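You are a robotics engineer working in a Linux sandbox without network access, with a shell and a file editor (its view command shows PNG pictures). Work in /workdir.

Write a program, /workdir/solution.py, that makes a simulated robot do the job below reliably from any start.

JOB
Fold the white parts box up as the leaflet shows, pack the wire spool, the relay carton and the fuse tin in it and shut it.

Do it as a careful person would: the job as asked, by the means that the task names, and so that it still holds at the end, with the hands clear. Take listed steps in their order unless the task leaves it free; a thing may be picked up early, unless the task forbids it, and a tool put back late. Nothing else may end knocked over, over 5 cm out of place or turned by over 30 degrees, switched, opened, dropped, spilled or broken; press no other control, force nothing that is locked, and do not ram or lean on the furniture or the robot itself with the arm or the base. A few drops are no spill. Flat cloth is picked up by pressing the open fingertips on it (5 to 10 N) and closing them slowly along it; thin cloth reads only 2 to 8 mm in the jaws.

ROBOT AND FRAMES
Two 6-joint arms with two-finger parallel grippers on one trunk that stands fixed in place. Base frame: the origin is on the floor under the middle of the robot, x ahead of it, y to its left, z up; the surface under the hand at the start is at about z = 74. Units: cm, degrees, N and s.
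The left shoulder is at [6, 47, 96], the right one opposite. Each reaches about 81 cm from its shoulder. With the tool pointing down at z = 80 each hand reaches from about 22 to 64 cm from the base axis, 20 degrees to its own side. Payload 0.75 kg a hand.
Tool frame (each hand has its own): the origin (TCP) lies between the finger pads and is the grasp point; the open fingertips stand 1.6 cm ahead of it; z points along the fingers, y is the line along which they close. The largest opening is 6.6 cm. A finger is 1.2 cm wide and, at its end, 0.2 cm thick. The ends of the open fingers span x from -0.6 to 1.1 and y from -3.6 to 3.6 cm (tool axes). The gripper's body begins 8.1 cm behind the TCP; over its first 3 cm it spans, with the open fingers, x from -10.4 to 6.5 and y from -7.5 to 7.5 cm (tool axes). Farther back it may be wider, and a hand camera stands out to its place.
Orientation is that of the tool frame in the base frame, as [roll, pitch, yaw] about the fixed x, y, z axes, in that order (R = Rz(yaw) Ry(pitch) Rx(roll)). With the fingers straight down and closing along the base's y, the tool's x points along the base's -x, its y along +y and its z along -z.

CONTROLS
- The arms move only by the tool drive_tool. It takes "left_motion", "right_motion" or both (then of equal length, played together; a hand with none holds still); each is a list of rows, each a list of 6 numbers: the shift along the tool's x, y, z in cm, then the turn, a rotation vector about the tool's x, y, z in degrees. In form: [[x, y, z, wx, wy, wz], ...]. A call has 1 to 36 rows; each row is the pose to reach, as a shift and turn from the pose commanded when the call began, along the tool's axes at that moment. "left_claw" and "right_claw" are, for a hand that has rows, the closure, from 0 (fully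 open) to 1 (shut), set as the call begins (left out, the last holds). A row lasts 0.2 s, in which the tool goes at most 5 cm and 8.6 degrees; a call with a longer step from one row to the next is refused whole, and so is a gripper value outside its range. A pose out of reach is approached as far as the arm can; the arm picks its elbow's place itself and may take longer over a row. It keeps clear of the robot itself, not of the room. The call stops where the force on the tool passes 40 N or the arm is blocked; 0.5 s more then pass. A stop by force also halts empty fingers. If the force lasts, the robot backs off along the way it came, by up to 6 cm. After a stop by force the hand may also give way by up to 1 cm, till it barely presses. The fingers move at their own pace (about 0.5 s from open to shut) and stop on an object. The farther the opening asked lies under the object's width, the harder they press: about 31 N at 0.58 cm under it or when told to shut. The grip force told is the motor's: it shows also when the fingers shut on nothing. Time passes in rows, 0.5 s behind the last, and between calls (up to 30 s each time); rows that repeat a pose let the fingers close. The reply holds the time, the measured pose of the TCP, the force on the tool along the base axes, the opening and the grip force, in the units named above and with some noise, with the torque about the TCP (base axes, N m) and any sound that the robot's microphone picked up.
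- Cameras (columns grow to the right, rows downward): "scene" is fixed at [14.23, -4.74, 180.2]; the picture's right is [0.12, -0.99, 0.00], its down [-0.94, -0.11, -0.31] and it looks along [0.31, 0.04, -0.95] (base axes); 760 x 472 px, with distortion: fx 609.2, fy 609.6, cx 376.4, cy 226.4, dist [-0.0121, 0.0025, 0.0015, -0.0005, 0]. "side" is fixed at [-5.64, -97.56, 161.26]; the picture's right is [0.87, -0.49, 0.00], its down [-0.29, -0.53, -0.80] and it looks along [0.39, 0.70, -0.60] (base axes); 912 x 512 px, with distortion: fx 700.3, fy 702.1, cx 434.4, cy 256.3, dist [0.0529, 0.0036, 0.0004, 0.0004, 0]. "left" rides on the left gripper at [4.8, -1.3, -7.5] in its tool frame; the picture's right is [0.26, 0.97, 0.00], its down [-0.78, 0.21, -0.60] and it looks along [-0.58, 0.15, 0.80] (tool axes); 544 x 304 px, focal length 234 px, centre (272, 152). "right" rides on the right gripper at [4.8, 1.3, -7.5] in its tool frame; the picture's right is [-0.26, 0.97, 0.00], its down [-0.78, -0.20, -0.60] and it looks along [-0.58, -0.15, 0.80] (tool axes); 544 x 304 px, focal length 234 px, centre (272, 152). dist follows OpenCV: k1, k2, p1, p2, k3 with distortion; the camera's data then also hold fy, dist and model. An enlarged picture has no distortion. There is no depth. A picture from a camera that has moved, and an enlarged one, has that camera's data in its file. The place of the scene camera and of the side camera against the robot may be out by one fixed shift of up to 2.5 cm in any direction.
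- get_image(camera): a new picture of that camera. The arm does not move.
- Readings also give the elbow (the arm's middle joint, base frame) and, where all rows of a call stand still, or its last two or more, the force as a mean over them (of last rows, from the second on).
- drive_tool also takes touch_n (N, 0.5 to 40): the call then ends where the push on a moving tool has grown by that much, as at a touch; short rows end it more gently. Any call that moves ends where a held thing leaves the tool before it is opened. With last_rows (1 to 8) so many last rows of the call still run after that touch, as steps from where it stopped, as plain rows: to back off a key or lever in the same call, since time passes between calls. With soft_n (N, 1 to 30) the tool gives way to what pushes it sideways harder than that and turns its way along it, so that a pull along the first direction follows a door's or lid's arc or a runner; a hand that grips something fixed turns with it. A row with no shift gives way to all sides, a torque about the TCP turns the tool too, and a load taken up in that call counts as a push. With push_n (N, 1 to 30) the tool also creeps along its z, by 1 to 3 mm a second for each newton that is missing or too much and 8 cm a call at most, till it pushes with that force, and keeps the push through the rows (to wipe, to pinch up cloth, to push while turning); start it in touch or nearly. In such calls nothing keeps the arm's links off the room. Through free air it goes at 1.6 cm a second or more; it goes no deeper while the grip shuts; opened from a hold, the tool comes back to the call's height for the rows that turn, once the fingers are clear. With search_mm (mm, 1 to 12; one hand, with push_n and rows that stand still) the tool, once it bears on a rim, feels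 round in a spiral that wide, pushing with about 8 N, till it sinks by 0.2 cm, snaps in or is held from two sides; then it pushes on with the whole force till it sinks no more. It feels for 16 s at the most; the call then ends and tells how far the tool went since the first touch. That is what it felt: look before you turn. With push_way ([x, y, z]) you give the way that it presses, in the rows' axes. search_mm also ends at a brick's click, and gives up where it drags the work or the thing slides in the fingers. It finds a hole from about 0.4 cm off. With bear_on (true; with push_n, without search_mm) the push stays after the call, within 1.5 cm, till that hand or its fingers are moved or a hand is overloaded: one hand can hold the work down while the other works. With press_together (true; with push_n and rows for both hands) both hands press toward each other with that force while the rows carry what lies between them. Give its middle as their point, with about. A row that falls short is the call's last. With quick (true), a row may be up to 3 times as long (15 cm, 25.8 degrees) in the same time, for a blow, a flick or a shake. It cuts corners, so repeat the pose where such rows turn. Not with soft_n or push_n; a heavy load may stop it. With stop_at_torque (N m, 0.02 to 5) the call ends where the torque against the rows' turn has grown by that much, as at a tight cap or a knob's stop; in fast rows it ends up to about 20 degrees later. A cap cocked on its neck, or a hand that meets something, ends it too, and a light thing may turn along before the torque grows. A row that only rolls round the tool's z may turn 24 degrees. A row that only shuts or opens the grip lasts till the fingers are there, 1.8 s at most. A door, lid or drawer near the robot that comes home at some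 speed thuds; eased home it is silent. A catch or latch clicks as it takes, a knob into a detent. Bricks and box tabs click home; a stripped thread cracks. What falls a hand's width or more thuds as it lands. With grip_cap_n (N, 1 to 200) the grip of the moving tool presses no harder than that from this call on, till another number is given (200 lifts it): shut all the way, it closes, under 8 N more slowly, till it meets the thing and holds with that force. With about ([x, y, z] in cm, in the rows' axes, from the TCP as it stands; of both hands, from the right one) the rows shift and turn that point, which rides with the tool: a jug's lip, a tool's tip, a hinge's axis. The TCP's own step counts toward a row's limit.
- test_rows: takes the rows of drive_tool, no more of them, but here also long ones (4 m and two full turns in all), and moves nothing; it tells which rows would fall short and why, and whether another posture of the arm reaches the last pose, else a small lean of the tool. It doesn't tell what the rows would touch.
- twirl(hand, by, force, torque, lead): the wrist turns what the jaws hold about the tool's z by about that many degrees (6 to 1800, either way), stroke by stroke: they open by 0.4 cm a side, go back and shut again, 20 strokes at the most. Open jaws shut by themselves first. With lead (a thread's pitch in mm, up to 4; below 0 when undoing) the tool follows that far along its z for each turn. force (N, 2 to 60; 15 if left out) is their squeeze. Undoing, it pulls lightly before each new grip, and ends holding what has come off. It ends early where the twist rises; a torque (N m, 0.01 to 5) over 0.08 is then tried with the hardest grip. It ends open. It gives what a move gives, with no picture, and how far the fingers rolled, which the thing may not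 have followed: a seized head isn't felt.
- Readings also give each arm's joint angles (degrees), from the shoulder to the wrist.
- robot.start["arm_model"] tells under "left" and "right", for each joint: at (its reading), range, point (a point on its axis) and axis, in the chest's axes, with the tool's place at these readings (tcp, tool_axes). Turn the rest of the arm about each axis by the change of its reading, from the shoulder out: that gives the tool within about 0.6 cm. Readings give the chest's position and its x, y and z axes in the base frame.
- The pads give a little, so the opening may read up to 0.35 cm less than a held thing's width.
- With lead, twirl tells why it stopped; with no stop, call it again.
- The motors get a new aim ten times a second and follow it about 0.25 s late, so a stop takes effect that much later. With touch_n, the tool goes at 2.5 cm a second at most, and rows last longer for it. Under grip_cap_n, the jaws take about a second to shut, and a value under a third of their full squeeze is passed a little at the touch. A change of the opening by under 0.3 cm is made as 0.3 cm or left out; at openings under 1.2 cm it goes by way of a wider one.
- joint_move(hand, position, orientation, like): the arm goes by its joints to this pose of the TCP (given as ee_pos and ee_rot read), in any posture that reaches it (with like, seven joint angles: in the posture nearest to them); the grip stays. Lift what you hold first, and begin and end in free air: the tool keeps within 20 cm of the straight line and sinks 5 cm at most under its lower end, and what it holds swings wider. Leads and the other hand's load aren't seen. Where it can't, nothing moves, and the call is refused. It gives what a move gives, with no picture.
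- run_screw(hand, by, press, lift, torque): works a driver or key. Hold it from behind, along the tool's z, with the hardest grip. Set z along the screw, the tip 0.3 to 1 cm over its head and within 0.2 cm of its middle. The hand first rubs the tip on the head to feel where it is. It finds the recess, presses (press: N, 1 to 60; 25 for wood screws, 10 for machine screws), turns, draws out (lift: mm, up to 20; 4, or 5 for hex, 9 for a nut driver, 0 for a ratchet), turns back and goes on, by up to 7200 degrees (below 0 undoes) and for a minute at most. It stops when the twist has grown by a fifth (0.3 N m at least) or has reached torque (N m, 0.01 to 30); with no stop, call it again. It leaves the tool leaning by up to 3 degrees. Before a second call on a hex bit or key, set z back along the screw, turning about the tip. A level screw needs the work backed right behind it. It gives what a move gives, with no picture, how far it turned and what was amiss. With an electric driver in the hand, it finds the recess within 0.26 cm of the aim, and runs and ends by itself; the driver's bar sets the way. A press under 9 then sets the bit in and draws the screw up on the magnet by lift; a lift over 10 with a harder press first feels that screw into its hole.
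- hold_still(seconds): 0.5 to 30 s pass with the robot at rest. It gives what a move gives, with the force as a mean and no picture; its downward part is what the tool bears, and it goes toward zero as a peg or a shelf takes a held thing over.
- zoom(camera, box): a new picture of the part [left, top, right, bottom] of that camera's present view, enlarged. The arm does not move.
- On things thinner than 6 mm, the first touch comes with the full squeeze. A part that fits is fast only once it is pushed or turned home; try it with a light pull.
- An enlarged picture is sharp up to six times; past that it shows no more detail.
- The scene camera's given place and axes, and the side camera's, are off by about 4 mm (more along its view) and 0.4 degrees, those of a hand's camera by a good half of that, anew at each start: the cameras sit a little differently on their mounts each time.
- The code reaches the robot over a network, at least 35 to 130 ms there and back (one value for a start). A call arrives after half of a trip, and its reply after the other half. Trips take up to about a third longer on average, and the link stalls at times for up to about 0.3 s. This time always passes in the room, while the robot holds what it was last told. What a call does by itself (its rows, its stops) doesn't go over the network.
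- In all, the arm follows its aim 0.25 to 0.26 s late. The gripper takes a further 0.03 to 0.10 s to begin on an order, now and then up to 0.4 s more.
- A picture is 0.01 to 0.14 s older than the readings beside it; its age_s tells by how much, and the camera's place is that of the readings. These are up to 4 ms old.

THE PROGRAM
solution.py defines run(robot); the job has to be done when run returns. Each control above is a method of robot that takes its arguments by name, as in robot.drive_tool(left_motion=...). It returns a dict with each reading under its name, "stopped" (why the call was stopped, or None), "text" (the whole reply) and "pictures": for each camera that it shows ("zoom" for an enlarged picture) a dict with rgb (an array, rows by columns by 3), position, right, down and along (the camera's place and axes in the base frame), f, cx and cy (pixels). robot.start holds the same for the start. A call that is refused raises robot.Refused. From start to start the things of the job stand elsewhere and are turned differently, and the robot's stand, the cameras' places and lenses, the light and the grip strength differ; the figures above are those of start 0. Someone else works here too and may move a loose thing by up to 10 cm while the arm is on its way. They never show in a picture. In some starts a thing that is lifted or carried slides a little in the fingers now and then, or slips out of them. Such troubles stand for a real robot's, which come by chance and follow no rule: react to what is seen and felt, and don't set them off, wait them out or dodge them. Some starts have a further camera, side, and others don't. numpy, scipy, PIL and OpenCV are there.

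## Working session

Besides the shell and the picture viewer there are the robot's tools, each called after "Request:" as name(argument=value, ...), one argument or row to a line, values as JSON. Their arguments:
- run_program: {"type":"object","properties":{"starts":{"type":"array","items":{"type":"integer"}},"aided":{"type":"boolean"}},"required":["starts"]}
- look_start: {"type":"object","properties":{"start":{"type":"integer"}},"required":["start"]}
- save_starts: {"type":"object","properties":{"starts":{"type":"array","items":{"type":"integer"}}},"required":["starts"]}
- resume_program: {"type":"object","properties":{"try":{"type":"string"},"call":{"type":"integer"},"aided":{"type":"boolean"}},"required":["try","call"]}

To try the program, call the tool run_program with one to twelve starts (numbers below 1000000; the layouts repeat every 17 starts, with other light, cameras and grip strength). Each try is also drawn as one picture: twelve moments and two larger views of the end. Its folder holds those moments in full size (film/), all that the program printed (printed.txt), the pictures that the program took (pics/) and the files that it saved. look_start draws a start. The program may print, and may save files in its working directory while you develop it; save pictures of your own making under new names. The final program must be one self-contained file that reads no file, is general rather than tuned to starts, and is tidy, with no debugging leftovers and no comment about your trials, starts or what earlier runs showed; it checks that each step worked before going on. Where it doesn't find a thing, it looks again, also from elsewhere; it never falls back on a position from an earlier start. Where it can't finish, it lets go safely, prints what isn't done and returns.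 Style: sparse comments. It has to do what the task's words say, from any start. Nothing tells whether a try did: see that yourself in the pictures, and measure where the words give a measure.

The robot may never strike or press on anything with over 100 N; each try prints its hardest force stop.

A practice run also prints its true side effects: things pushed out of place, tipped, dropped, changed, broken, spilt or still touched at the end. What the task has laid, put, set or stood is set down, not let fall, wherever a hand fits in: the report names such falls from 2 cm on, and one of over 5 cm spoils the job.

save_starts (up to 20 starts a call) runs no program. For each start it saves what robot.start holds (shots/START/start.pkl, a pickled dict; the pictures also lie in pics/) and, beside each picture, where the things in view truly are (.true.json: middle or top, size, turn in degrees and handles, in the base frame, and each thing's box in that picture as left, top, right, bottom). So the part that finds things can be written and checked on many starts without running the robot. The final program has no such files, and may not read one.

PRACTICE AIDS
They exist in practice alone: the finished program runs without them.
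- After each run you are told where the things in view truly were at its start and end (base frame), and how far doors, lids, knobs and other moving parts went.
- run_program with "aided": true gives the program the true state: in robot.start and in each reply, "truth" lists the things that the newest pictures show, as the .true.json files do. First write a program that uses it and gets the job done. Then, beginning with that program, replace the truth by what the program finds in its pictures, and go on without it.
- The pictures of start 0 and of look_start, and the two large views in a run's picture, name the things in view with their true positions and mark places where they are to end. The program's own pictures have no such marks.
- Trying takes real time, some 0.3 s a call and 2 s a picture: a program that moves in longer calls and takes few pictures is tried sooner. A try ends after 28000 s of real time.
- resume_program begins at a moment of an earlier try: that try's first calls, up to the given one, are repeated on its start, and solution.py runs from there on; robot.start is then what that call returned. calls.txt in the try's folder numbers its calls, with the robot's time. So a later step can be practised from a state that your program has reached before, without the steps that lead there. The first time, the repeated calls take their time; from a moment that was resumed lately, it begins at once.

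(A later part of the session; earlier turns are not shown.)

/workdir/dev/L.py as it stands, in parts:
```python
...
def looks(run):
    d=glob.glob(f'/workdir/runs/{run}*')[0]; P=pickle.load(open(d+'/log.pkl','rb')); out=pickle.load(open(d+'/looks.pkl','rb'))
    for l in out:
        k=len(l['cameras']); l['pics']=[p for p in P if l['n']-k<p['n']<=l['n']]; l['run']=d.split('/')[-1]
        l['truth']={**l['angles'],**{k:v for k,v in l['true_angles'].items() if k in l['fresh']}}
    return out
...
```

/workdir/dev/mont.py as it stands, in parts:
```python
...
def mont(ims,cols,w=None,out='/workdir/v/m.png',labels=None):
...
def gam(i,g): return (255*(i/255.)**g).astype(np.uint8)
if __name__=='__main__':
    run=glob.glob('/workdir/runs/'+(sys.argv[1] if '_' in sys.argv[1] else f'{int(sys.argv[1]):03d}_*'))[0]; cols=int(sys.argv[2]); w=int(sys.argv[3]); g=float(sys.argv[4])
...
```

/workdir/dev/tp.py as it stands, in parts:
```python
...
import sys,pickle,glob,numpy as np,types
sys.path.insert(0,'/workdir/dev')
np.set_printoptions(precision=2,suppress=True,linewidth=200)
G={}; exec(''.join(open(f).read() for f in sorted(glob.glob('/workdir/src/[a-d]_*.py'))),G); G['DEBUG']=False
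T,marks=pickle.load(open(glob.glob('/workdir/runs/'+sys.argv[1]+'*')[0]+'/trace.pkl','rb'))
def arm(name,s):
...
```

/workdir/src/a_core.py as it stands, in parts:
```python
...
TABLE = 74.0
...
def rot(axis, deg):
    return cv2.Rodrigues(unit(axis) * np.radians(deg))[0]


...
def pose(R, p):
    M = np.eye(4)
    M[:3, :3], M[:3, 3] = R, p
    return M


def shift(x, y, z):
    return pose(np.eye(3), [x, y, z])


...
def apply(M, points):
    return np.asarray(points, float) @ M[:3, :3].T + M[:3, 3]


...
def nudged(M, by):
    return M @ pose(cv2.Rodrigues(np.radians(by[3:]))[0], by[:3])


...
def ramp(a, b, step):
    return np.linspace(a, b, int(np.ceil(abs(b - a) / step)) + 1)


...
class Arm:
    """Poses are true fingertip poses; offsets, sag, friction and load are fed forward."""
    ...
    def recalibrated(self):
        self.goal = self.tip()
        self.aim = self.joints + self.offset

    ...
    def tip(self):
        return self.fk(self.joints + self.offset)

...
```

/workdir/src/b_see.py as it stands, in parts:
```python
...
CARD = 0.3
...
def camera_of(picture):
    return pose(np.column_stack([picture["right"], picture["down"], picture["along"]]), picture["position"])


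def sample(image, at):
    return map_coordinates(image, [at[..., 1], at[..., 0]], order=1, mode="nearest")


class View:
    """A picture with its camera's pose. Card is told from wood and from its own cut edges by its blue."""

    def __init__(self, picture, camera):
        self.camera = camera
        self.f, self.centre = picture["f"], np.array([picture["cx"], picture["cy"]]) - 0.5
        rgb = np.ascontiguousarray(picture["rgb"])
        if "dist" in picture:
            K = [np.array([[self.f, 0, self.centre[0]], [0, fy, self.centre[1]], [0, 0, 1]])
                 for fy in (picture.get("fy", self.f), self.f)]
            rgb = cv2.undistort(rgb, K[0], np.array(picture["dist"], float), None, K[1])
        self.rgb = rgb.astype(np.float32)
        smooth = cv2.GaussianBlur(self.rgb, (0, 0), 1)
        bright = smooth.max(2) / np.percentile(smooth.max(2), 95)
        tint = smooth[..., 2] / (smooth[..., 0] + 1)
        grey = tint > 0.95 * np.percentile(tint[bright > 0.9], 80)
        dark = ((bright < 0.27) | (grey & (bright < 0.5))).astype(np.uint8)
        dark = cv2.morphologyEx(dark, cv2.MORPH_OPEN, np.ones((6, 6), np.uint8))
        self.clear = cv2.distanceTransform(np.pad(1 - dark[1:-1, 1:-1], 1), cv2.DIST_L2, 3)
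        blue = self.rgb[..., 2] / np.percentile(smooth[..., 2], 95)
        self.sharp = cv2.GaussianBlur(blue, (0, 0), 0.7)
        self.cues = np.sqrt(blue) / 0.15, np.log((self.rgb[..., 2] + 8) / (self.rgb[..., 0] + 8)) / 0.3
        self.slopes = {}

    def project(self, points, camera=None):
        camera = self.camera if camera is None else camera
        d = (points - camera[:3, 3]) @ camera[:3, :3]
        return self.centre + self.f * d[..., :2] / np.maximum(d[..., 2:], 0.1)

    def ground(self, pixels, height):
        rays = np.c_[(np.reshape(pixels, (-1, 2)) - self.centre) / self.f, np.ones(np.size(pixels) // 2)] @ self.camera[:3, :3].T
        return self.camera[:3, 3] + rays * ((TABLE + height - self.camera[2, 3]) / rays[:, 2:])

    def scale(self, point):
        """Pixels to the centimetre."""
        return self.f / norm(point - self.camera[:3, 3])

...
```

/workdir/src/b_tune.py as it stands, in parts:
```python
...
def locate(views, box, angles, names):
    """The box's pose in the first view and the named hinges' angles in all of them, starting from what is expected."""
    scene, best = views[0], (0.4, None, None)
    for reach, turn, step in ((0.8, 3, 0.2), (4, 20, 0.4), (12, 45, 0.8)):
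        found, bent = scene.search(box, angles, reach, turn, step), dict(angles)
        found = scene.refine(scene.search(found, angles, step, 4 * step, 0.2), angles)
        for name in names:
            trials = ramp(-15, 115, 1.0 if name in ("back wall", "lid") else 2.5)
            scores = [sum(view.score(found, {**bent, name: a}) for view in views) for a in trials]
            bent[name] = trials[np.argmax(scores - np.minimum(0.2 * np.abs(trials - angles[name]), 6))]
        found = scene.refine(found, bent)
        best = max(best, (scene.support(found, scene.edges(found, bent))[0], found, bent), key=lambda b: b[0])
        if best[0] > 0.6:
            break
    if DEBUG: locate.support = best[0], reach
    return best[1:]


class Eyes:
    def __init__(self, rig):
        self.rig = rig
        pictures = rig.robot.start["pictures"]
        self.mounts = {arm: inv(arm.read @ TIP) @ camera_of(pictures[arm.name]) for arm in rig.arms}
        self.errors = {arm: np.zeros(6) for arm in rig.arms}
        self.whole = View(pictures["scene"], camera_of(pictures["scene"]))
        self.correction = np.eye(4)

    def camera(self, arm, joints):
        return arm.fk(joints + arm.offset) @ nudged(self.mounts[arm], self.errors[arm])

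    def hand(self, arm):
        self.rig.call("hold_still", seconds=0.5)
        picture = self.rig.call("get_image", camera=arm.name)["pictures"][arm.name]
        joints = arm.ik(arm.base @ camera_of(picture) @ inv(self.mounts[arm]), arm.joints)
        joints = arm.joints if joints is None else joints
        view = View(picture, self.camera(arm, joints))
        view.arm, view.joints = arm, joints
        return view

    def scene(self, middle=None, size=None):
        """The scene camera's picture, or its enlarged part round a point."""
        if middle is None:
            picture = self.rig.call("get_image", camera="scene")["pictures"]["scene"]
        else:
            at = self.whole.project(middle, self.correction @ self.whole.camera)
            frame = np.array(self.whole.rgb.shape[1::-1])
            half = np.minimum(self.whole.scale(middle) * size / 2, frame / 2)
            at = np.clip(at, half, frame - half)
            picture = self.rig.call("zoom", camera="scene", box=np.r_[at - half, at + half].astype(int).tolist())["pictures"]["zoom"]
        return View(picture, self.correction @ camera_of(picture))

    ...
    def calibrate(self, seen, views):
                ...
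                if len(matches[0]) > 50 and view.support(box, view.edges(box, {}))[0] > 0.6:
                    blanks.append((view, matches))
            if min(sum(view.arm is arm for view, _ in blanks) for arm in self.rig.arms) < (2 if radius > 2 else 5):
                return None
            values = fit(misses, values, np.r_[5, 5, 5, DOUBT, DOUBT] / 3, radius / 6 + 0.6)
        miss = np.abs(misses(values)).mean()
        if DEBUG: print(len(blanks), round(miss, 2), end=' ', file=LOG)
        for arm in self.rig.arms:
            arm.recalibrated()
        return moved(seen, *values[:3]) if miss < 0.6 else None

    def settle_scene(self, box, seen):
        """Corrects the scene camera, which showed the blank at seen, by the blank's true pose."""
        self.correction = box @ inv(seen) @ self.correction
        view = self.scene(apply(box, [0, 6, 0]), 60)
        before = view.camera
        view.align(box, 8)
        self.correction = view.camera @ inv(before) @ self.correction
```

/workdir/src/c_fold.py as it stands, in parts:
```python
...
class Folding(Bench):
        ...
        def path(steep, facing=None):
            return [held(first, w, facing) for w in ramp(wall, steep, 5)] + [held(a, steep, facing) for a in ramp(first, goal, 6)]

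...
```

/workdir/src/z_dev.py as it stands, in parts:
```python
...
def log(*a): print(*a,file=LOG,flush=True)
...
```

View /workdir/v/m.png

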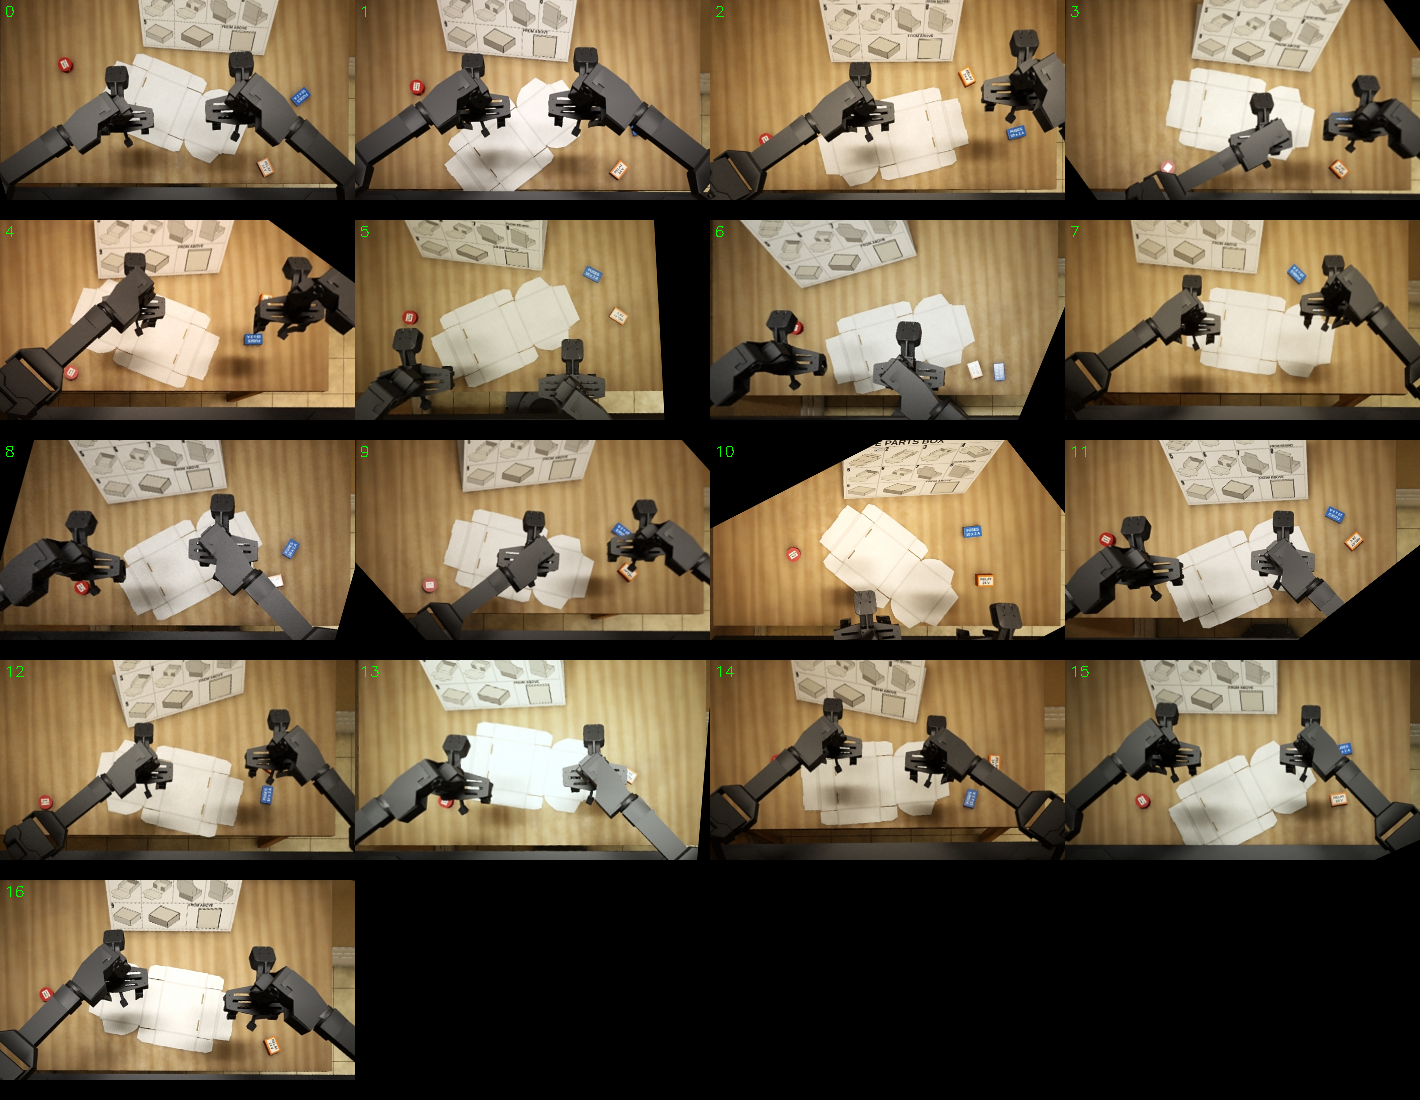

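```bash
cd /workdir; cp -r src /tmp/src_bak2; cat > src/b_things.py <<'EOF'


# ---------------------------------------------------------------- the things to pack

def lattice(xs, ys, z):
    return np.stack(np.meshgrid(xs, ys, [z], indexing="ij"), -1)[:, :, 0]


class Thing:
    """size is length, width and height; berth is its place from the box's middle, along the base axes.

    On wood the thing is known by a patch (length, width, height) of a certain tint, on card by its hue."""

    def __init__(self, name, size, patches, tints, hue, berth):
        self.name, self.size, self.patches, self.tints, self.hue, self.berth = name, size, patches, tints, hue, berth
        self.round = size[0] == size[1]
        self.pose = None

    def tint(self, view, middle):
        """Redness for the spool; else blueness, which also tells the carton's white label from wood."""
        r, g, b = view.colours()
        label = np.ones((int(2.6 * view.scale(middle)) | 1,) * 2, np.uint8)
        red = cv2.morphologyEx(np.clip(r + b - 2 * g, -0.1, 0.6), cv2.MORPH_CLOSE, label)
        if self.round:
            return 1.7 * red
        return np.where((red > 0.35) | (view.clear < 1) & (b - r < 0.3), -0.6, np.minimum(b - r, 0.6))

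    def find(self, view, middle, reach, step, avoid):
        """The pose within reach of middle where the patch stands out best from all four sides, with its score."""
        tint = self.tint(view, middle)
        offsets = np.arange(-reach - 4, reach + 4, step)
        grid = lattice(offsets, offsets, 0)

        def mean(image, long, wide):
            return cv2.blur(image, (int(wide / step) | 1, int(long / step) | 1))

        best = (0, None)
        for angle in range(0, 90 if self.round else 180, 5):
            frame = pose(rot(Z, angle), [*middle[:2], TABLE])
            points = apply(frame, grid)
            allowed = (norm(grid, axis=-1) < reach) & (np.abs(points[..., :2] - [46, 0]) < [27, 57]).all(-1)
            for place in avoid:
                allowed &= norm(points[..., :2] - place[:2], axis=-1) > 3.2
            for length, width, height in self.patches:
                at = view.project(points + height * Z).astype(np.float32)
                image = cv2.remap(tint, at, None, cv2.INTER_LINEAR, borderValue=9)
                inner = mean(image, length - 0.3, width - 0.3)
                rims = mean(image, 0.4, width * 0.7), mean(image, length * 0.7, 0.4)
                steps = inner - [np.roll(rims[axis], side * round((half + 0.2) / step), axis)
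                                 for axis, half in enumerate((length / 2, width / 2)) for side in (1, -1)]
                score = np.minimum(steps.min(0) + 0.5 * steps.mean(0), 3 * steps.min(0))
                score *= allowed & (inner > self.tints[0]) & (inner < self.tints[1])
                if score.max() > best[0]:
                    best = score.max(), frame @ shift(*grid.reshape(-1, 3)[score.argmax()])
        return best

    def blot(self, view, box):
        """The pose of a blot of the thing's hue and size on the box's floor or open lid, or None."""
        points = apply(box, lattice(ramp(-8, 8, 0.1), ramp(-6.6, 27, 0.1), CARD + self.size[2]))
        r, g, b = (sample(plane, view.project(points)) for plane in view.colours())
        colour = (r - g + 1j * (g - b)) * np.exp(-1j * np.radians(self.hue))
        own = (np.abs(colour) > 0.8) & (np.abs(np.angle(colour, deg=True)) < 25) & (np.maximum(r, b) > -1.5)
        own = cv2.morphologyEx(own.astype(np.uint8), cv2.MORPH_OPEN, np.ones((2, 2), np.uint8))
        count, labels = cv2.connectedComponents(own)
        for k in range(1, count):
            middle, sides, angle = cv2.minAreaRect(points[labels == k][:, :2].astype(np.float32))
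            if np.abs(np.sort(sides)[::-1] - self.size[:2]).max() < 1.3:
                return pose(rot(Z, angle + 90 * (sides[1] > sides[0])), [*middle, TABLE + CARD])
        return None

    def shows(self, view, place):
        """Whether colour shows where the thing would lie at that place on the white card."""
        points = lattice(ramp(-0.5, 0.5, 0.05), ramp(-0.5, 0.5, 0.05), 1) * self.size
        colours = np.array([sample(plane, view.project(apply(place, points))) for plane in view.colours()])
        return (np.ptp(colours, axis=0) > 0.45).mean() > 0.05


def things():
    return [Thing("wire spool", (4.8, 4.8, 1.8), [(4.8, 4.8, 1.2)], (0.3, 2), 0, (0, -3.1)),
            Thing("relay carton", (5.6, 4.0, 1.9), [(4.6, 3.1, 1.9), (5.6, 4.0, 1.9)], (-0.5, 0.15), 65, (3.2, 2.6)),
            Thing("fuse tin", (6.1, 3.7, 1.7), [(6.1, 3.7, 1.3)], (0.1, 2), -140, (-3.3, 2.5))]
EOF
python3 - <<'EOF'
import re
def sub(f,a,b,n=1):
    s=open(f).read(); assert s.count(a)>=1,(f,a); s=s.replace(a,b) if n==0 else s.replace(a,b,n); open(f,'w').write(s)
f='/workdir/src/b_see.py'
sub(f,'''    def __init__(self, picture, camera):
        self.camera = camera
''','''    def __init__(self, picture, camera, white=None):
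        self.camera, self.white = camera, white
''')
sub(f,'''    def ground(self, pixels, height):
        rays = np.c_[(np.reshape(pixels, (-1, 2)) - self.centre) / self.f, np.ones(np.size(pixels) // 2)] @ self.camera[:3, :3].T
        return self.camera[:3, 3] + rays * ((TABLE + height - self.camera[2, 3]) / rays[:, 2:])

''','''    def card_colour(self, box):
        """The colour of the flat blank's base and lid."""
        at = self.project(apply(box, [(x, y, CARD) for x in range(-7, 8) for y in range(-7, 27)]))
        at = at[sample(self.clear, at) > 3]
        return np.median([sample(self.rgb[..., k], at) for k in range(3)], axis=1)

    def colours(self):
        """The logarithms of red, green and blue, zero on the card."""
        return np.log(np.moveaxis(cv2.GaussianBlur(self.rgb, (0, 0), 0.7) / self.white, -1, 0) + 0.04).astype(np.float32)

''')
f='/workdir/src/b_tune.py'
sub(f,'''    for reach, turn, step in ((0.8, 3, 0.2), (4, 20, 0.4), (12, 45, 0.8)):''','''    for reach, turn, step, enough in ((0.8, 3, 0.2, 0.6), (4, 20, 0.4, 0.48), (12, 45, 0.8, 0)):''')
sub(f,'''ramp(-15, 115, 1.0 if''','''ramp(-35 if name[0].endswith("ear") else -15, 115, 1.0 if''')
sub(f,'''        if best[0] > 0.6:''','''        if best[0] > enough:''')
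sub(f,'''        self.correction = np.eye(4)
''','''        self.correction = np.eye(4)
        self.whites = {}
''')
sub(f,'''View(picture, self.camera(arm, joints))''','''View(picture, self.camera(arm, joints), self.whites.get(arm.name))''')
sub(f,'''View(picture, self.correction @ camera_of(picture))''','''View(picture, self.correction @ camera_of(picture), self.whites.get("scene"))''')
sub(f,'''            arm.recalibrated()
        return moved''','''            arm.recalibrated()
            self.whites[arm.name] = np.median([view.card_colour(box) for view, _ in blanks if view.arm is arm], axis=0)
        return moved''')
sub(f,'''        self.correction = view.camera @ inv(before) @ self.correction
''','''        self.correction = view.camera @ inv(before) @ self.correction
        self.whites["scene"] = view.card_colour(box)
''')
EOF
cat > dev/w5.py <<'EOF'
"""things on recorded pictures"""
from L import *
def tp(t,fix): return pose(rot(Z,t['yaw']),[*t['centre'][:2],TABLE]+fix)
def yaw(B): return np.degrees(np.arctan2(B[1,0],B[0,0]))
def arm(name,s):
    a=Arm.__new__(Arm); a.name=name; a.side=1 if name=='left' else -1; a.sign=np.array([-1,1,1,-1,1,-1]) if name=='left' else np.ones(6); a.shoulder=np.array([6,47.0*a.side,96])
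    for k,v in s.items(): setattr(a,k,v)
    return a
def view(p,S,white=None):
    if p['cam']=='scene': return View(p['pic'],S['correction']@camera_of(p['pic']),white)
    s=S[p['cam']]; a=arm(p['cam'],dict(s,joints=p['arms'][p['cam']]['joints'])); return View(p['pic'],a.tip()@nudged(s['mount'],s['error']),white)
def rep(t,r,T,fix):
    sc,M=r
    if M is None or sc<0.2: return f'{t.name[:4]} -'
    G=tp(T[t.name],fix); return f"{t.name[:4]} {sc:.2f} e{norm((M-G)[:2,3]):.1f} {0 if t.round else (yaw(M)-yaw(G)+90)%180-90:.0f}"
if __name__=='__main__':
  for run in sys.argv[1:]:
    d=glob.glob(f'/workdir/runs/{run}*')[0]; P=pickle.load(open(d+'/log.pkl','rb')); TR,marks=pickle.load(open(d+'/trace.pkl','rb')); marks=dict(marks); S=TR[marks[1]][1]; fix=S['fix']
    W={c:np.median([view(p,S).card_colour(S['box']) for p in P if p['cam']==c and p['n']<=marks[1]],axis=0) for c in('left','right','scene')}; print(run,W)
    L={l['n']-k for l in pickle.load(open(d+'/looks.pkl','rb')) for k in range(len(l['cameras']))}
    for p in P:
        if p['n']<=marks[1] or p['cam']=='side' or p['n']>130 and 2 not in marks: continue
        v=view(p,S,W[p['cam']]); T=p['truth']; out=''; t0=time.time()
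        if p['n'] not in L:
            if p['cam']=='scene':
                c=v.camera; mid=c[:3,3]+c[:3,2]*(74-c[2,3])/c[2,2]; out+=str([rep(t,t.find(v,mid,34,0.2,[]),T,fix) for t in things()])
            else: mid=p['arms'][p['cam']]['goal'][:3,3]; out+=str([rep(t,t.find(v,mid,10,0.1,[]),T,fix) for t in things()])
        if p['n']>marks.get(15,999)-60 or p['n'] not in L:
            b=[rep(t,(1,M),T,fix) for t in things() for M in [t.blot(v,p['arms']['box'])] if M is not None]
            if b: out+=' blot'+str(b)
        if out: print(' ',p['n'],p['cam'],out.replace("'",''),round(time.time()-t0,1))
EOF
cd dev; python3 w5.py 054_start2 054_start6 > /tmp/a.txt 2>&1 & python3 w5.py 054_start5 054_start7 > /tmp/b.txt 2>&1; wait; cat /tmp/a.txt /tmp/b.txt
```

```text
054_start2 {'left': array([241.16, 242.6 , 231.06], dtype=float32), 'right': array([254.83, 254.64, 244.09], dtype=float32), 'scene': array([248.41, 235.84, 219.03], dtype=float32)}
  52 scene [wire -, rela -, fuse -] 3.6
  53 scene [wire -, rela 1.02 e0.3 3, fuse -] 3.6
  56 left [wire 1.08 e0.3 0, rela -, fuse -] 1.7
  71 scene [wire -, rela -, fuse -] 3.8
  72 scene [wire -, rela 1.01 e0.3 3, fuse -] 4.0
  75 left [wire 1.29 e0.1 0, rela -, fuse -] 1.8
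  92 scene [wire -, rela -, fuse -] 3.9
  93 scene [wire -, rela 1.01 e0.3 3, fuse -] 3.8
  96 left [wire 0.99 e0.4 0, rela -, fuse -] 1.8
  106 left [wire 0.90 e0.3 0, rela -, fuse -] 1.9
  128 scene [wire -, rela 0.34 e23.2 -17, fuse -] 3.9
  137 scene [wire -, rela 0.34 e18.2 68, fuse -] 4.2
  146 scene [wire -, rela 0.34 e18.7 -37, fuse -] 4.1
  152 scene [wire -, rela 0.43 e28.1 -27, fuse -] 4.2
  171 scene [wire -, rela 1.10 e0.3 3, fuse -] 4.2
  180 scene [wire -, rela 1.10 e0.3 3, fuse -] 4.1
  189 scene [wire -, rela 1.10 e0.3 3, fuse -] 4.2
  195 scene [wire -, rela 1.09 e0.3 3, fuse -] 4.1
  205 scene [wire -, rela 1.10 e0.3 3, fuse -] 4.1
  216 scene [wire -, rela 1.10 e0.3 3, fuse -] 4.2
  220 scene [wire -, rela 0.42 e15.9 -42, fuse -] 4.2
  231 scene [wire -, rela 1.10 e0.3 3, fuse -] 4.2
  239 scene [wire -, rela 1.10 e0.3 3, fuse -] 4.0
  248 scene [wire -, rela 1.10 e0.3 3, fuse -] 4.0
  257 scene [wire -, rela 1.11 e0.3 3, fuse -] 4.0
  290 scene [wire -, rela 1.11 e0.3 3, fuse -] 4.0
  301 scene [wire -, rela 1.11 e0.3 3, fuse -] 4.0
  305 scene [wire -, rela 1.11 e0.3 3, fuse -] 3.9
  316 scene [wire -, rela 1.11 e0.3 3, fuse -] 3.9
  321 scene [wire -, rela 1.12 e0.3 3, fuse -] 4.0
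  330 scene [wire -, rela 1.11 e0.3 3, fuse -] 3.9
  339 scene [wire -, rela 1.11 e0.3 3, fuse -] 3.9
  349 scene [wire -, rela 1.11 e0.3 3, fuse -] 4.0
  361 scene [wire -, rela 1.12 e0.3 3, fuse -] 4.0
  372 scene [wire -, rela 1.11 e0.3 3, fuse -] 3.9
  382 scene [wire -, rela 1.11 e0.3 3, fuse -] 3.9
  390 scene [wire -, rela 1.12 e0.3 3, fuse -] 3.8
  398 scene [wire -, rela 1.12 e0.3 3, fuse -] 3.7
  406 left [wire 1.15 e0.2 0, rela -, fuse -] 1.8
  416 left [wire 0.92 e0.1 0, rela -, fuse -] 1.7
  422 right [wire -, rela 0.68 e0.2 -12, fuse -] 1.2
  425 right [wire -, rela 1.42 e0.3 -2, fuse -] 1.2
  435 right [wire -, rela 0.66 e8.8 -41, fuse 0.95 e0.4 -4] 1.2
  440 right [wire -, rela 0.76 e0.5 -1, fuse -] 1.2
  450 right [wire 0.79 e0.3 0, rela 0.50 e0.1 2, fuse -] blot[wire 1.00 e0.6 0] 1.2
  455 right [wire -, rela 0.52 e51.2 67, fuse 0.81 e0.3 1] 1.2
  465 right [wire 0.78 e0.1 0, rela 0.33 e2.4 -13, fuse 0.37 e0.2 4] 1.2
  477 scene [wire 0.58 e0.2 0, rela 0.52 e0.1 -3, fuse -] 2.5
  485 scene [wire -, rela 0.21 e17.8 47, fuse -] 2.6
  501 scene [wire -, rela -, fuse -] 2.6
054_start6 {'left': array([254.87, 254.89, 250.23], dtype=float32), 'right': array([213.74, 209.  , 199.66], dtype=float32), 'scene': array([229.08, 229.8 , 223.18], dtype=float32)}
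  52 scene [wire 0.73 e0.2 0, rela -, fuse -] 2.5
  53 scene [wire -, rela 0.61 e0.5 1, fuse -] 2.6
  56 right [wire 0.32 e67.6 0, rela 1.18 e0.2 -4, fuse 0.67 e0.2 0] 1.2
  60 scene [wire 0.71 e0.2 0, rela -, fuse -] 2.5
  61 scene [wire -, rela 0.61 e0.5 1, fuse -] 2.5
  64 right [wire 0.31 e72.4 0, rela 0.53 e9.1 -39, fuse 0.74 e0.4 0] 1.2
  68 scene [wire 0.72 e0.3 0, rela -, fuse -] 2.6
  69 scene [wire -, rela 0.61 e0.5 1, fuse -] 2.7
  72 right [wire 0.28 e71.1 0, rela 0.84 e0.1 1, fuse 0.70 e0.1 5] 1.2
  76 scene [wire 0.72 e0.2 0, rela -, fuse -] 2.6
  77 scene [wire -, rela 0.61 e0.5 1, fuse -] 2.4
  80 right [wire 0.27 e71.2 0, rela 0.83 e0.2 1, fuse 0.70 e0.2 0] 1.5
  84 scene [wire 0.72 e0.2 0, rela -, fuse -] 2.7
  85 scene [wire -, rela 0.61 e0.5 1, fuse -] 2.6
  88 right [wire 0.26 e71.2 0, rela 0.80 e0.2 1, fuse 0.69 e0.1 0] 1.2
  99 scene [wire 0.71 e0.3 0, rela -, fuse -] 2.6
  100 scene [wire -, rela 0.61 e0.5 1, fuse -] 2.5
  103 right [wire -, rela 1.00 e0.1 -4, fuse 0.67 e0.2 0] 1.3
  107 scene [wire 0.72 e0.3 0, rela -, fuse -] 3.0
  108 scene [wire -, rela 0.61 e0.5 1, fuse -] 3.4
  111 right [wire 0.31 e72.4 0, rela 0.59 e8.1 1, fuse 0.72 e0.4 0] 1.8
  115 scene [wire 0.73 e0.2 0, rela -, fuse -] 3.3
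  116 scene [wire -, rela 0.61 e0.5 1, fuse -] 3.5
  119 right [wire 0.30 e72.5 0, rela 0.57 e8.1 1, fuse 0.70 e0.4 0] 1.7
  123 scene [wire 0.71 e0.3 0, rela -, fuse -] 3.3
  124 scene [wire -, rela 0.61 e0.5 1, fuse -] 3.4
  127 right [wire 0.30 e72.4 0, rela 0.66 e8.7 81, fuse 0.70 e0.3 0] 1.6
054_start5 {'left': array([242.07, 237.4 , 225.11], dtype=float32), 'right': array([249.05, 246.51, 238.04], dtype=float32), 'scene': array([217.57, 214.17, 194.87], dtype=float32)}
  52 scene [wire 0.91 e0.3 0, rela 0.40 e46.2 28, fuse -] 3.8
  53 scene [wire -, rela 0.47 e35.6 -32, fuse -] 3.8
  56 right [wire -, rela 1.44 e0.0 3, fuse -] 1.8
  66 right [wire -, rela 1.17 e0.1 -1, fuse -] 1.8
  88 scene [wire -, rela 0.31 e42.1 9, fuse -] 3.8
  97 scene [wire -, rela 0.29 e64.8 -66, fuse -] 3.7
  106 scene [wire -, rela 0.27 e65.0 -66, fuse -] 3.7
  112 scene [wire -, rela 0.30 e47.5 -86, fuse -] 3.8
  131 scene [wire -, rela 0.45 e45.8 -11, fuse -] 3.7
  140 scene [wire -, rela 0.45 e46.0 -11, fuse -] 3.9
  149 scene [wire -, rela 0.47 e46.0 -6, fuse -] 3.8
  155 scene [wire -, rela 0.47 e46.0 -6, fuse -] 3.9
  165 scene [wire -, rela 0.48 e46.0 -6, fuse -] 3.9
  176 scene [wire -, rela 0.50 e46.0 -6, fuse -] 3.9
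  180 scene [wire -, rela 0.45 e66.8 -26, fuse -] 3.4
  191 scene [wire -, rela 0.47 e62.7 -16, fuse -] 3.9
  199 scene [wire -, rela 0.44 e46.2 -6, fuse -] 3.9
  208 scene [wire -, rela 0.44 e46.2 -1, fuse -] 3.9
  217 scene [wire -, rela 0.45 e46.0 -1, fuse -] 4.0
  285 scene [wire -, rela 0.45 e46.0 -1, fuse -] 4.2
  338 scene [wire -, rela 0.48 e67.2 -31, fuse -] 4.1
  391 scene [wire -, rela 0.45 e42.4 -46, fuse -] 4.1
054_start7 {'left': array([247.64, 237.08, 216.68], dtype=float32), 'right': array([245.58, 238.93, 220.54], dtype=float32), 'scene': array([236.56, 228.56, 211.  ], dtype=float32)}
  52 scene [wire -, rela -, fuse -] 3.9
  53 scene [wire -, rela 0.31 e14.2 -81, fuse 0.85 e0.1 -6] 4.0
  75 scene [wire -, rela 0.34 e45.8 54, fuse -] 4.0
  84 scene [wire -, rela 0.37 e46.8 -76, fuse -] 3.9
  93 scene [wire -, rela 0.36 e46.9 -76, fuse -] 3.9
  99 scene [wire -, rela 0.29 e74.2 -66, fuse -] 3.9
  118 scene [wire -, rela 0.53 e58.5 39, fuse 0.92 e0.1 -6] 3.9
  127 scene [wire -, rela 0.51 e58.4 29, fuse 0.92 e0.1 -6] 4.0
  136 scene [wire -, rela 0.47 e58.2 34, fuse 0.91 e0.1 -6] 4.2
  142 scene [wire -, rela 0.49 e56.5 14, fuse 0.91 e0.1 -6] 4.1
  151 scene [wire -, rela 0.50 e61.8 34, fuse 0.92 e0.1 -6] 3.6
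  162 scene [wire -, rela 0.40 e53.1 9, fuse 0.92 e0.1 -6] 2.8
  166 scene [wire -, rela 0.40 e49.6 -66, fuse 0.92 e0.1 -6] 2.8
  177 scene [wire -, rela 0.36 e18.4 49, fuse 0.91 e0.1 -6] 2.8
  186 scene [wire -, rela 0.37 e54.8 -81, fuse 0.91 e0.1 -6] 2.8
  195 scene [wire -, rela 0.36 e17.3 -41, fuse 0.91 e0.1 -6] 2.8
  204 scene [wire -, rela 0.37 e17.3 -41, fuse 0.91 e0.1 -6] 2.7
  237 scene [wire -, rela 0.38 e21.9 -66, fuse -] 2.6
  248 scene [wire -, rela 0.29 e29.5 14, fuse -] 3.1
  252 scene [wire -, rela -, fuse -] 3.3
  263 scene [wire -, rela 0.37 e35.8 -86, fuse -] 3.5
  268 scene [wire -, rela -, fuse -] 2.6
  277 scene [wire -, rela -, fuse -] 2.6
  286 scene [wire -, rela -, fuse -] 2.7
  296 scene [wire -, rela -, fuse -] 2.6
  308 scene [wire -, rela -, fuse -] 2.7
  319 scene [wire -, rela -, fuse -] 2.6
  329 scene [wire -, rela -, fuse -] 2.7
  337 scene [wire -, rela -, fuse -] 2.6
  345 scene [wire -, rela -, fuse -] 2.8
  354 left [wire 1.22 e0.1 0, rela -, fuse -] 1.3
  364 left [wire 0.98 e0.2 0, rela 0.22 e31.4 -81, fuse -] 1.2
```

```bash
cd /workdir; python3 - <<'EOF'
def sub(f,a,b,n=1):
    s=open(f).read(); assert s.count(a)>=1,(f,a); s=s.replace(a,b) if n==0 else s.replace(a,b,n); open(f,'w').write(s)
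sub('src/b_things.py','''        return np.where((red > 0.35) | (view.clear < 1) & (b - r < 0.3), -0.6, np.minimum(b - r, 0.6))''',
'''        grey = (np.abs(b - r) < 0.3) & (g < -1.2) & (view.clear < 1)
        return np.where(grey, np.float32(1 if self.tints[0] < 0 else 0), np.where(red > 0.35, -1, np.minimum(b - r, 0.6)))''')
sub('dev/w5.py','''c=v.camera; mid=c[:3,3]+c[:3,2]*(74-c[2,3])/c[2,2];''','''c=v.camera; r=c[:3,:3]@np.r_[(np.array(v.rgb.shape[1::-1])/2-v.centre)/v.f,1]; mid=c[:3,3]+r*(74-c[2,3])/r[2];''')
sub('dev/w5.py',"for l in pickle.load(open(d+'/looks.pkl','rb')) for k in range(len(l['cameras']))}","for l in pickle.load(open(d+'/looks.pkl','rb')) for k in (0,2)[:len(l['cameras'])]}")
sub('dev/w5.py',"p['n']>130 and 2 not in marks","p['n']>75 and 2 not in marks")
sub('dev/w5.py',"if M is None or sc<0.2: return f'{t.name[:4]} -'","if M is None or sc<0.2: return ''")
sub('dev/w5.py',"""out.replace("'",''),round(time.time()-t0,1))""","""out.replace("'",'').replace(', ',' '),end=';')""")
EOF
cd dev; python3 w5.py 054_start2 054_start6 > /tmp/a.txt 2>&1 & python3 w5.py 054_start5 054_start7 > /tmp/b.txt 2>&1; wait; cat /tmp/a.txt /tmp/b.txt | sed 's/{.*}//'
```

```text
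054_start2 
  52 scene [wire 1.07 e0.2 0  ];  53 scene [ rela 0.99 e0.2 3 fuse 0.81 e0.4 1];  56 left [wire 1.08 e0.3 0 rela 0.47 e79.9 -87 ];  71 scene [wire 1.14 e0.1 0  ];  72 scene [ rela 0.98 e0.2 3 fuse 0.81 e0.4 1];  75 left [wire 1.29 e0.1 0 rela 0.65 e69.9 -47 ];  92 scene [wire 1.10 e0.2 0  ];  93 scene [ rela 0.98 e0.2 3 fuse 0.81 e0.4 1];  96 left [wire 0.99 e0.4 0 rela 0.39 e74.1 3 ];  106 left [wire 0.90 e0.3 0 rela 0.34 e82.0 13 ];  406 left [wire 1.15 e0.2 0 rela 0.67 e71.0 -72 ];  416 left [wire 0.92 e0.1 0 rela 0.44 e44.9 88 ];  422 right [ rela 0.71 e9.9 8 ];  425 right [ rela 1.43 e0.3 -2 ];  435 right [ rela 0.89 e0.1 -1 fuse 0.96 e0.4 -4];  440 right [ rela 0.76 e0.5 -1 ];  450 right [wire 0.79 e0.3 0 rela 0.50 e0.1 2 ] blot[wire 1.00 e0.6 0];  455 right [ rela 0.90 e52.4 7 fuse 0.81 e0.3 1];  465 right [wire 0.78 e0.1 0 rela 0.65 e12.9 -43 fuse 0.39 e1.0 34];  501 scene [  ];054_start6 
  52 scene [wire 0.79 e0.2 0  ];  53 scene [ rela 0.60 e0.5 1 fuse 0.36 e0.3 0];  56 right [wire 0.32 e67.6 0 rela 1.22 e0.2 -4 fuse 0.71 e0.2 5];  60 scene [wire 0.79 e0.2 0  ];  61 scene [ rela 0.60 e0.5 1 fuse 0.37 e0.3 0];  64 right [wire 0.31 e72.4 0 rela 0.48 e9.4 41 fuse 0.83 e0.3 5];  68 scene [wire 0.80 e0.2 0  ];  69 scene [ rela 0.61 e0.5 1 fuse 0.37 e0.3 0];  72 right [wire 0.28 e71.1 0 rela 1.00 e0.1 1 fuse 0.84 e0.1 0];054_start5 
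  52 scene [wire 1.00 e0.2 0  ];  53 scene [ rela 0.67 e0.3 -7 fuse 0.87 e0.3 -2];  56 right [ rela 1.44 e0.0 3 ];  66 right [ rela 1.18 e0.1 -1 ];054_start7 
  52 scene [wire 1.03 e0.4 0 rela 0.53 e92.4 49 ];  53 scene [ rela 0.87 e0.3 -11 fuse 0.82 e0.2 -1];  354 left [wire 1.22 e0.1 0 rela 0.44 e87.0 -71 ];  364 left [wire 0.98 e0.2 0 rela 0.30 e35.6 4 ];
```

```bash
cd /workdir; python3 - <<'EOF'
def sub(f,a,b,n=1):
    s=open(f).read(); assert s.count(a)>=1,(f,a); s=s.replace(a,b) if n==0 else s.replace(a,b,n); open(f,'w').write(s)
f='src/b_things.py'
s=open(f).read(); a=s.index('    def tint('); b=s.index('    def find(')
s=s[:a]+'''    def tint(self, view, middle):
        """Redness for the spool, else blueness, which also tells the carton's label from wood; and where to ignore it."""
        r, g, b = view.colours()
        label = np.ones((int(2.6 * view.scale(middle)) | 1,) * 2, np.uint8)
        red = cv2.morphologyEx(np.clip(r + b - 2 * g, -0.1, 0.6), cv2.MORPH_CLOSE, label)
        robot = (np.abs(b - r) < 0.3) & (g < -1.2) & (view.clear < 1)
        return np.dstack([1.7 * red, robot] if self.round else [np.minimum(b - r, 0.6), robot | (red > 0.35)])

'''+s[b:]
open(f,'w').write(s)
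sub(f,'''                image = cv2.remap(tint, at, None, cv2.INTER_LINEAR, borderValue=9)
                inner = mean(image, length - 0.3, width - 0.3)
                rims = mean(image, 0.4, width * 0.7), mean(image, length * 0.7, 0.4)
''','''                image = cv2.remap(tint, at, None, cv2.INTER_LINEAR, borderValue=(1, 1))
                inner, ignored = cv2.split(mean(image, length - 0.3, width - 0.3))
                rims = mean(image[..., 0], 0.4, width * 0.7), mean(image[..., 0], length * 0.7, 0.4)
''')
sub(f,"score *= allowed & (inner","score *= allowed & (ignored < 0.04) & (inner")
sub(f,'''        colour = (r - g + 1j * (g - b)) * np.exp(-1j * np.radians(self.hue))
        own = (np.abs(colour) > 0.8) & (np.abs(np.angle(colour, deg=True)) < 25) & (np.maximum(r, b) > -1.5)
        own = cv2.morphologyEx(own.astype(np.uint8), cv2.MORPH_OPEN, np.ones((2, 2), np.uint8))
        count, labels = cv2.connectedComponents(own)
''','''        colour = (r - g + 1j * (g - b)) / complex(*self.hue)
        own = (colour.real > 1) & (np.abs(np.angle(colour, deg=True)) < 28) & (np.maximum(r, b) > -1.5)
        own = cv2.morphologyEx(own.astype(np.uint8), cv2.MORPH_OPEN, np.ones((3, 3), np.uint8))
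        count, labels = cv2.connectedComponents(cv2.morphologyEx(own, cv2.MORPH_CLOSE, np.ones((7, 7), np.uint8)))
''')
sub(f,"(0.3, 2), 0, (0,","(0.3, 2), (0.45, 0), (0,")
sub(f,"(-0.5, 0.15), 65, (3.2","(-0.5, 0.15), (0.3, 0.55), (3.2")
sub(f,"(0.1, 2), -140, (-3.3","(0.05, 2), (-0.3, -0.25), (-3.3")
sub(f,"on card by its hue.","on card by its hue,\n    given as the least excess of red over green and of green over blue.")
EOF
cd dev; python3 w5.py 054_start2 054_start6 > /tmp/a.txt 2>&1 & python3 w5.py 054_start5 054_start7 > /tmp/b.txt 2>&1; wait; cat /tmp/a.txt /tmp/b.txt | sed 's/{.*}//'
```

```text
054_start2 
  52 scene [wire 1.07 e0.2 0  ];  53 scene [ rela 0.99 e0.2 3 fuse 0.81 e0.4 1];  56 left [wire 1.08 e0.3 0  ];  71 scene [wire 1.14 e0.1 0  ];  72 scene [ rela 0.98 e0.2 3 fuse 0.81 e0.4 1];  75 left [wire 1.29 e0.1 0  ];  92 scene [wire 1.10 e0.2 0  ];  93 scene [ rela 0.98 e0.2 3 fuse 0.81 e0.4 1];  96 left [wire 0.99 e0.4 0  ];  106 left [wire 0.90 e0.3 0  ];  406 left [wire 1.15 e0.2 0  ];  416 left [wire 0.92 e0.1 0  ];  419 scene  blot[wire 1.00 e0.5 0];  422 right [ rela 0.69 e0.2 -12 ];  425 right [ rela 1.43 e0.3 -2 ];  435 right [ rela 0.72 e0.1 -1 fuse 0.47 e1.3 -39];  440 right [ rela 0.76 e0.5 -1 ];  450 right [wire 0.79 e0.3 0 rela 0.50 e0.1 2 ] blot[wire 1.00 e0.5 0 rela 1.00 e0.7 -0];  455 right [ rela 0.52 e51.2 67 fuse 0.81 e0.3 1];  465 right [wire 0.78 e0.1 0 rela 0.30 e2.5 -13 fuse 0.41 e1.0 34] blot[wire 1.00 e0.2 0 fuse 1.00 e0.4 0];  501 scene [  ];054_start6 
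  52 scene [wire 0.79 e0.2 0  ];  53 scene [ rela 0.60 e0.5 1 fuse 0.36 e0.3 0];  56 right [wire 0.32 e67.6 0 rela 1.26 e0.1 -9 ];  60 scene [wire 0.79 e0.2 0  ];  61 scene [ rela 0.60 e0.5 1 fuse 0.37 e0.3 0];  64 right [ rela 0.47 e0.4 11 ];  68 scene [wire 0.80 e0.2 0  ];  69 scene [ rela 0.61 e0.5 1 fuse 0.37 e0.3 0];  72 right [ rela 0.98 e0.1 1 ];054_start5 
  52 scene [wire 1.00 e0.2 0  ];  53 scene [ rela 0.67 e0.3 -7 fuse 0.87 e0.3 -2];  56 right [ rela 1.44 e0.0 3 ];  66 right [ rela 1.18 e0.1 -1 ];054_start7 
  52 scene [wire 1.03 e0.4 0  ];  53 scene [ rela 0.87 e0.3 -11 fuse 0.82 e0.2 -1];  354 left [wire 1.22 e0.1 0  ];  364 left [wire 0.98 e0.2 0 rela 0.21 e31.5 -76 ] blot[wire 1.00 e0.4 0];  376 scene  blot[wire 1.00 e0.2 0];  378 scene  blot[wire 1.00 e0.1 0];  387 scene  blot[wire 1.00 e0.2 0];  389 scene  blot[wire 1.00 e0.1 0];  398 scene  blot[wire 1.00 e0.1 0];  400 scene  blot[wire 1.00 e0.1 0];
```

```bash
cd /workdir/dev; sed -i 's/robot | (red > 0.35)\])/robot | (red > 0.35) \& (r > b)])/' ../src/b_things.py; cat > /tmp/c.py <<'EOF'
import sys; sys.path.insert(0,'/workdir/dev')
from w5 import *
d='/workdir/runs/054_start6'; P=pickle.load(open(d+'/log.pkl','rb')); TR,marks=pickle.load(open(d+'/trace.pkl','rb')); S=TR[49][1]; ims=[]
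for p in P:
    if p['n'] in (56,64,72):
        v=view(p,S,np.array([213.7,209,199.7],'f4')); t=things()[2]; mid=p['arms'][p['cam']]['goal'][:3,3]; m=t.tint(v,mid)
        print(rep(t,t.find(v,mid,10,0.1,[]),p['truth'],S['fix']))
        im=v.rgb[...,::-1].astype('u1').copy(); ims.append(im.copy()); im[m[...,1]>0]=(0,255,0); ims.append(im)
mont(ims,2,544)
EOF
python3 /tmp/c.py
```

```text
(no output)
```

View /workdir/v/m.png

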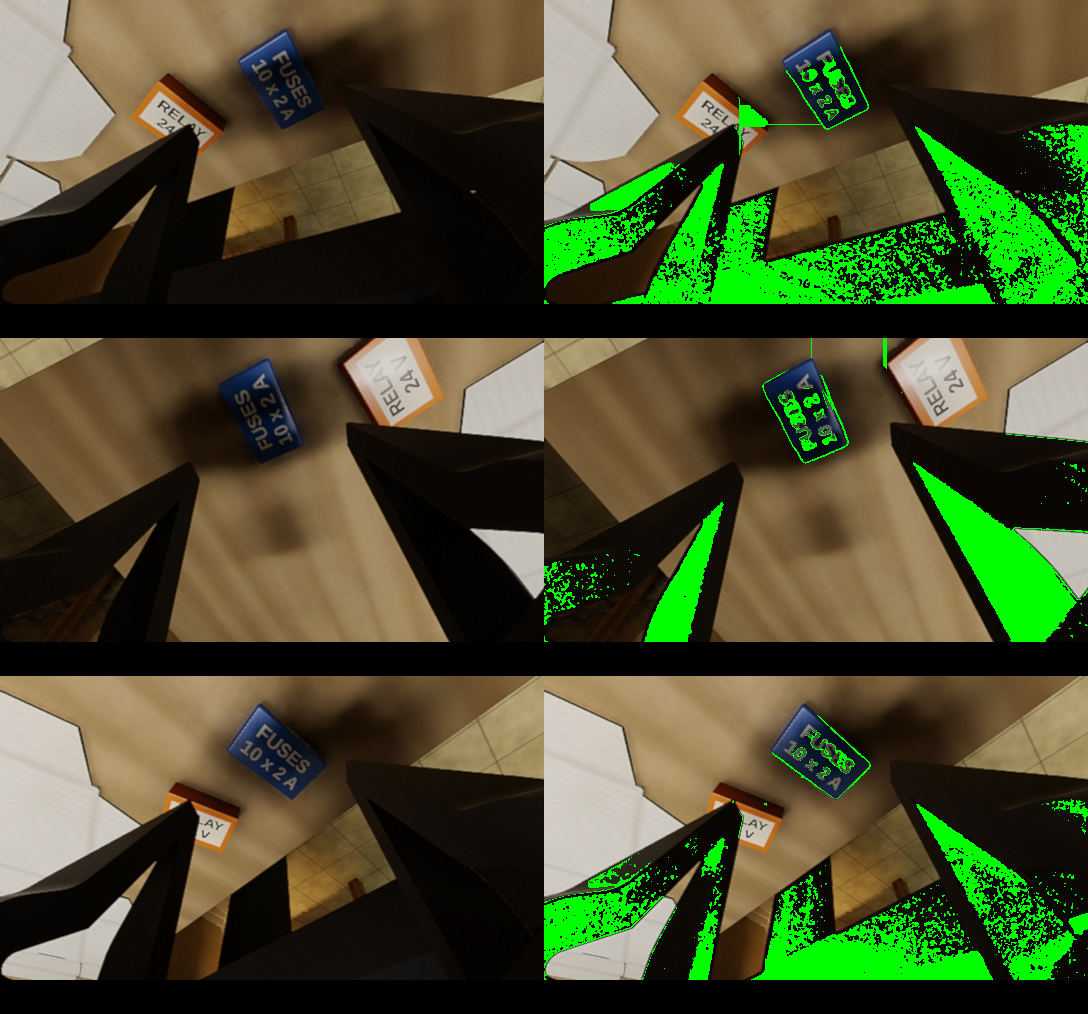

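```bash
cd /workdir; python3 - <<'EOF'
def sub(f,a,b,n=1):
    s=open(f).read(); assert s.count(a)>=1,(f,a); s=s.replace(a,b) if n==0 else s.replace(a,b,n); open(f,'w').write(s)
f='src/b_things.py'
s=open(f).read(); a=s.index('    def tint('); b=s.index('    def find(')
s=s[:a]+'''    def tint(self, view, middle):
        """Redness for the spool, else blueness, which also tells the carton's label from wood; and its brightness."""
        r, g, b = view.colours()
        if self.name == "relay carton":
            return np.dstack([np.minimum(b - r, 0.6), g])
        if self.round:
            label = np.ones((int(2.6 * view.scale(middle)) | 1,) * 2, np.uint8)
            return np.dstack([1.7 * cv2.morphologyEx(np.clip(r + b - 2 * g, -0.1, 0.6), cv2.MORPH_CLOSE, label), 0 * g])
        return np.dstack([np.minimum(b - r - np.float32(0.2) * (view.clear < 1), 0.6), 0 * g])

'''+s[b:]
open(f,'w').write(s)
sub(f,'borderValue=(1, 1))','borderValue=(9, 0))')
sub(f,"inner, ignored = cv2.split(mean(image, length - 0.3, width - 0.3))","inner, bright = cv2.split(mean(image, length - 0.3, width - 0.3))")
sub(f,"allowed & (ignored < 0.04) & (inner","allowed & (bright > mean(image[..., 1], 8, 7) - 0.05) & (inner")
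EOF
cd dev; python3 w5.py 054_start2 054_start6 > /tmp/a.txt 2>&1 & python3 w5.py 054_start5 054_start7 > /tmp/b.txt 2>&1; wait; cat /tmp/a.txt /tmp/b.txt | sed 's/{.*}//; s/[0-9]* scene  blot[^;]*;//g'
```

```text
054_start2 
  52 scene [wire 1.07 e0.2 0  ];  53 scene [ rela 0.99 e0.2 3 fuse 0.81 e0.4 1];  56 left [wire 1.08 e0.3 0  ];  71 scene [wire 1.14 e0.1 0  ];  72 scene [ rela 0.98 e0.2 3 fuse 0.81 e0.4 1];  75 left [wire 1.29 e0.1 0  ];  92 scene [wire 1.10 e0.2 0  ];  93 scene [ rela 0.98 e0.2 3 fuse 0.81 e0.4 1];  96 left [wire 0.99 e0.4 0  ];  106 left [wire 0.90 e0.3 0  ];  406 left [wire 1.15 e0.2 0 rela 0.35 e75.9 18 ];  416 left [wire 0.92 e0.1 0  ];    422 right [ rela 0.69 e0.2 -12 ];  425 right [ rela 1.43 e0.3 -2 ];  435 right [ rela 0.72 e0.1 -1 fuse 1.04 e0.4 -4];  440 right [ rela 0.76 e0.5 -1 ];  450 right [wire 0.79 e0.3 0 rela 0.50 e0.1 2 ] blot[wire 1.00 e0.5 0 rela 1.00 e0.7 -0];  455 right [ rela 0.52 e51.2 67 fuse 0.81 e0.3 1];  465 right [wire 0.78 e0.1 0 rela 0.30 e2.5 -13 fuse 0.40 e1.0 39] blot[wire 1.00 e0.2 0 fuse 1.00 e0.4 0];  501 scene [  ];054_start6 
  52 scene [wire 0.79 e0.2 0  ];  53 scene [ rela 0.60 e0.5 1 fuse 0.36 e0.3 0];  56 right [wire 0.32 e67.6 0 rela 1.29 e0.2 -4 fuse 0.76 e0.2 0];  60 scene [wire 0.79 e0.2 0  ];  61 scene [ rela 0.60 e0.5 1 fuse 0.37 e0.3 0];  64 right [wire 0.31 e72.4 0 rela 0.38 e0.5 21 fuse 0.86 e0.3 0];  68 scene [wire 0.80 e0.2 0  ];  69 scene [ rela 0.61 e0.5 1 fuse 0.37 e0.3 0];  72 right [wire 0.28 e71.1 0 rela 0.98 e0.1 1 fuse 0.78 e0.1 0];054_start5 
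  52 scene [wire 1.00 e0.2 0  ];  53 scene [ rela 0.67 e0.3 -7 fuse 0.87 e0.3 -2];  56 right [ rela 1.44 e0.0 3 ];  66 right [ rela 1.18 e0.1 -1 ];054_start7 
  52 scene [wire 1.03 e0.4 0  ];  53 scene [ rela 0.87 e0.3 -11 fuse 0.82 e0.2 -1];  354 left [wire 1.22 e0.1 0 rela 0.32 e79.5 9 ];  364 left [wire 0.98 e0.2 0 rela 0.21 e40.0 19 ] blot[wire 1.00 e0.4 0];            
```

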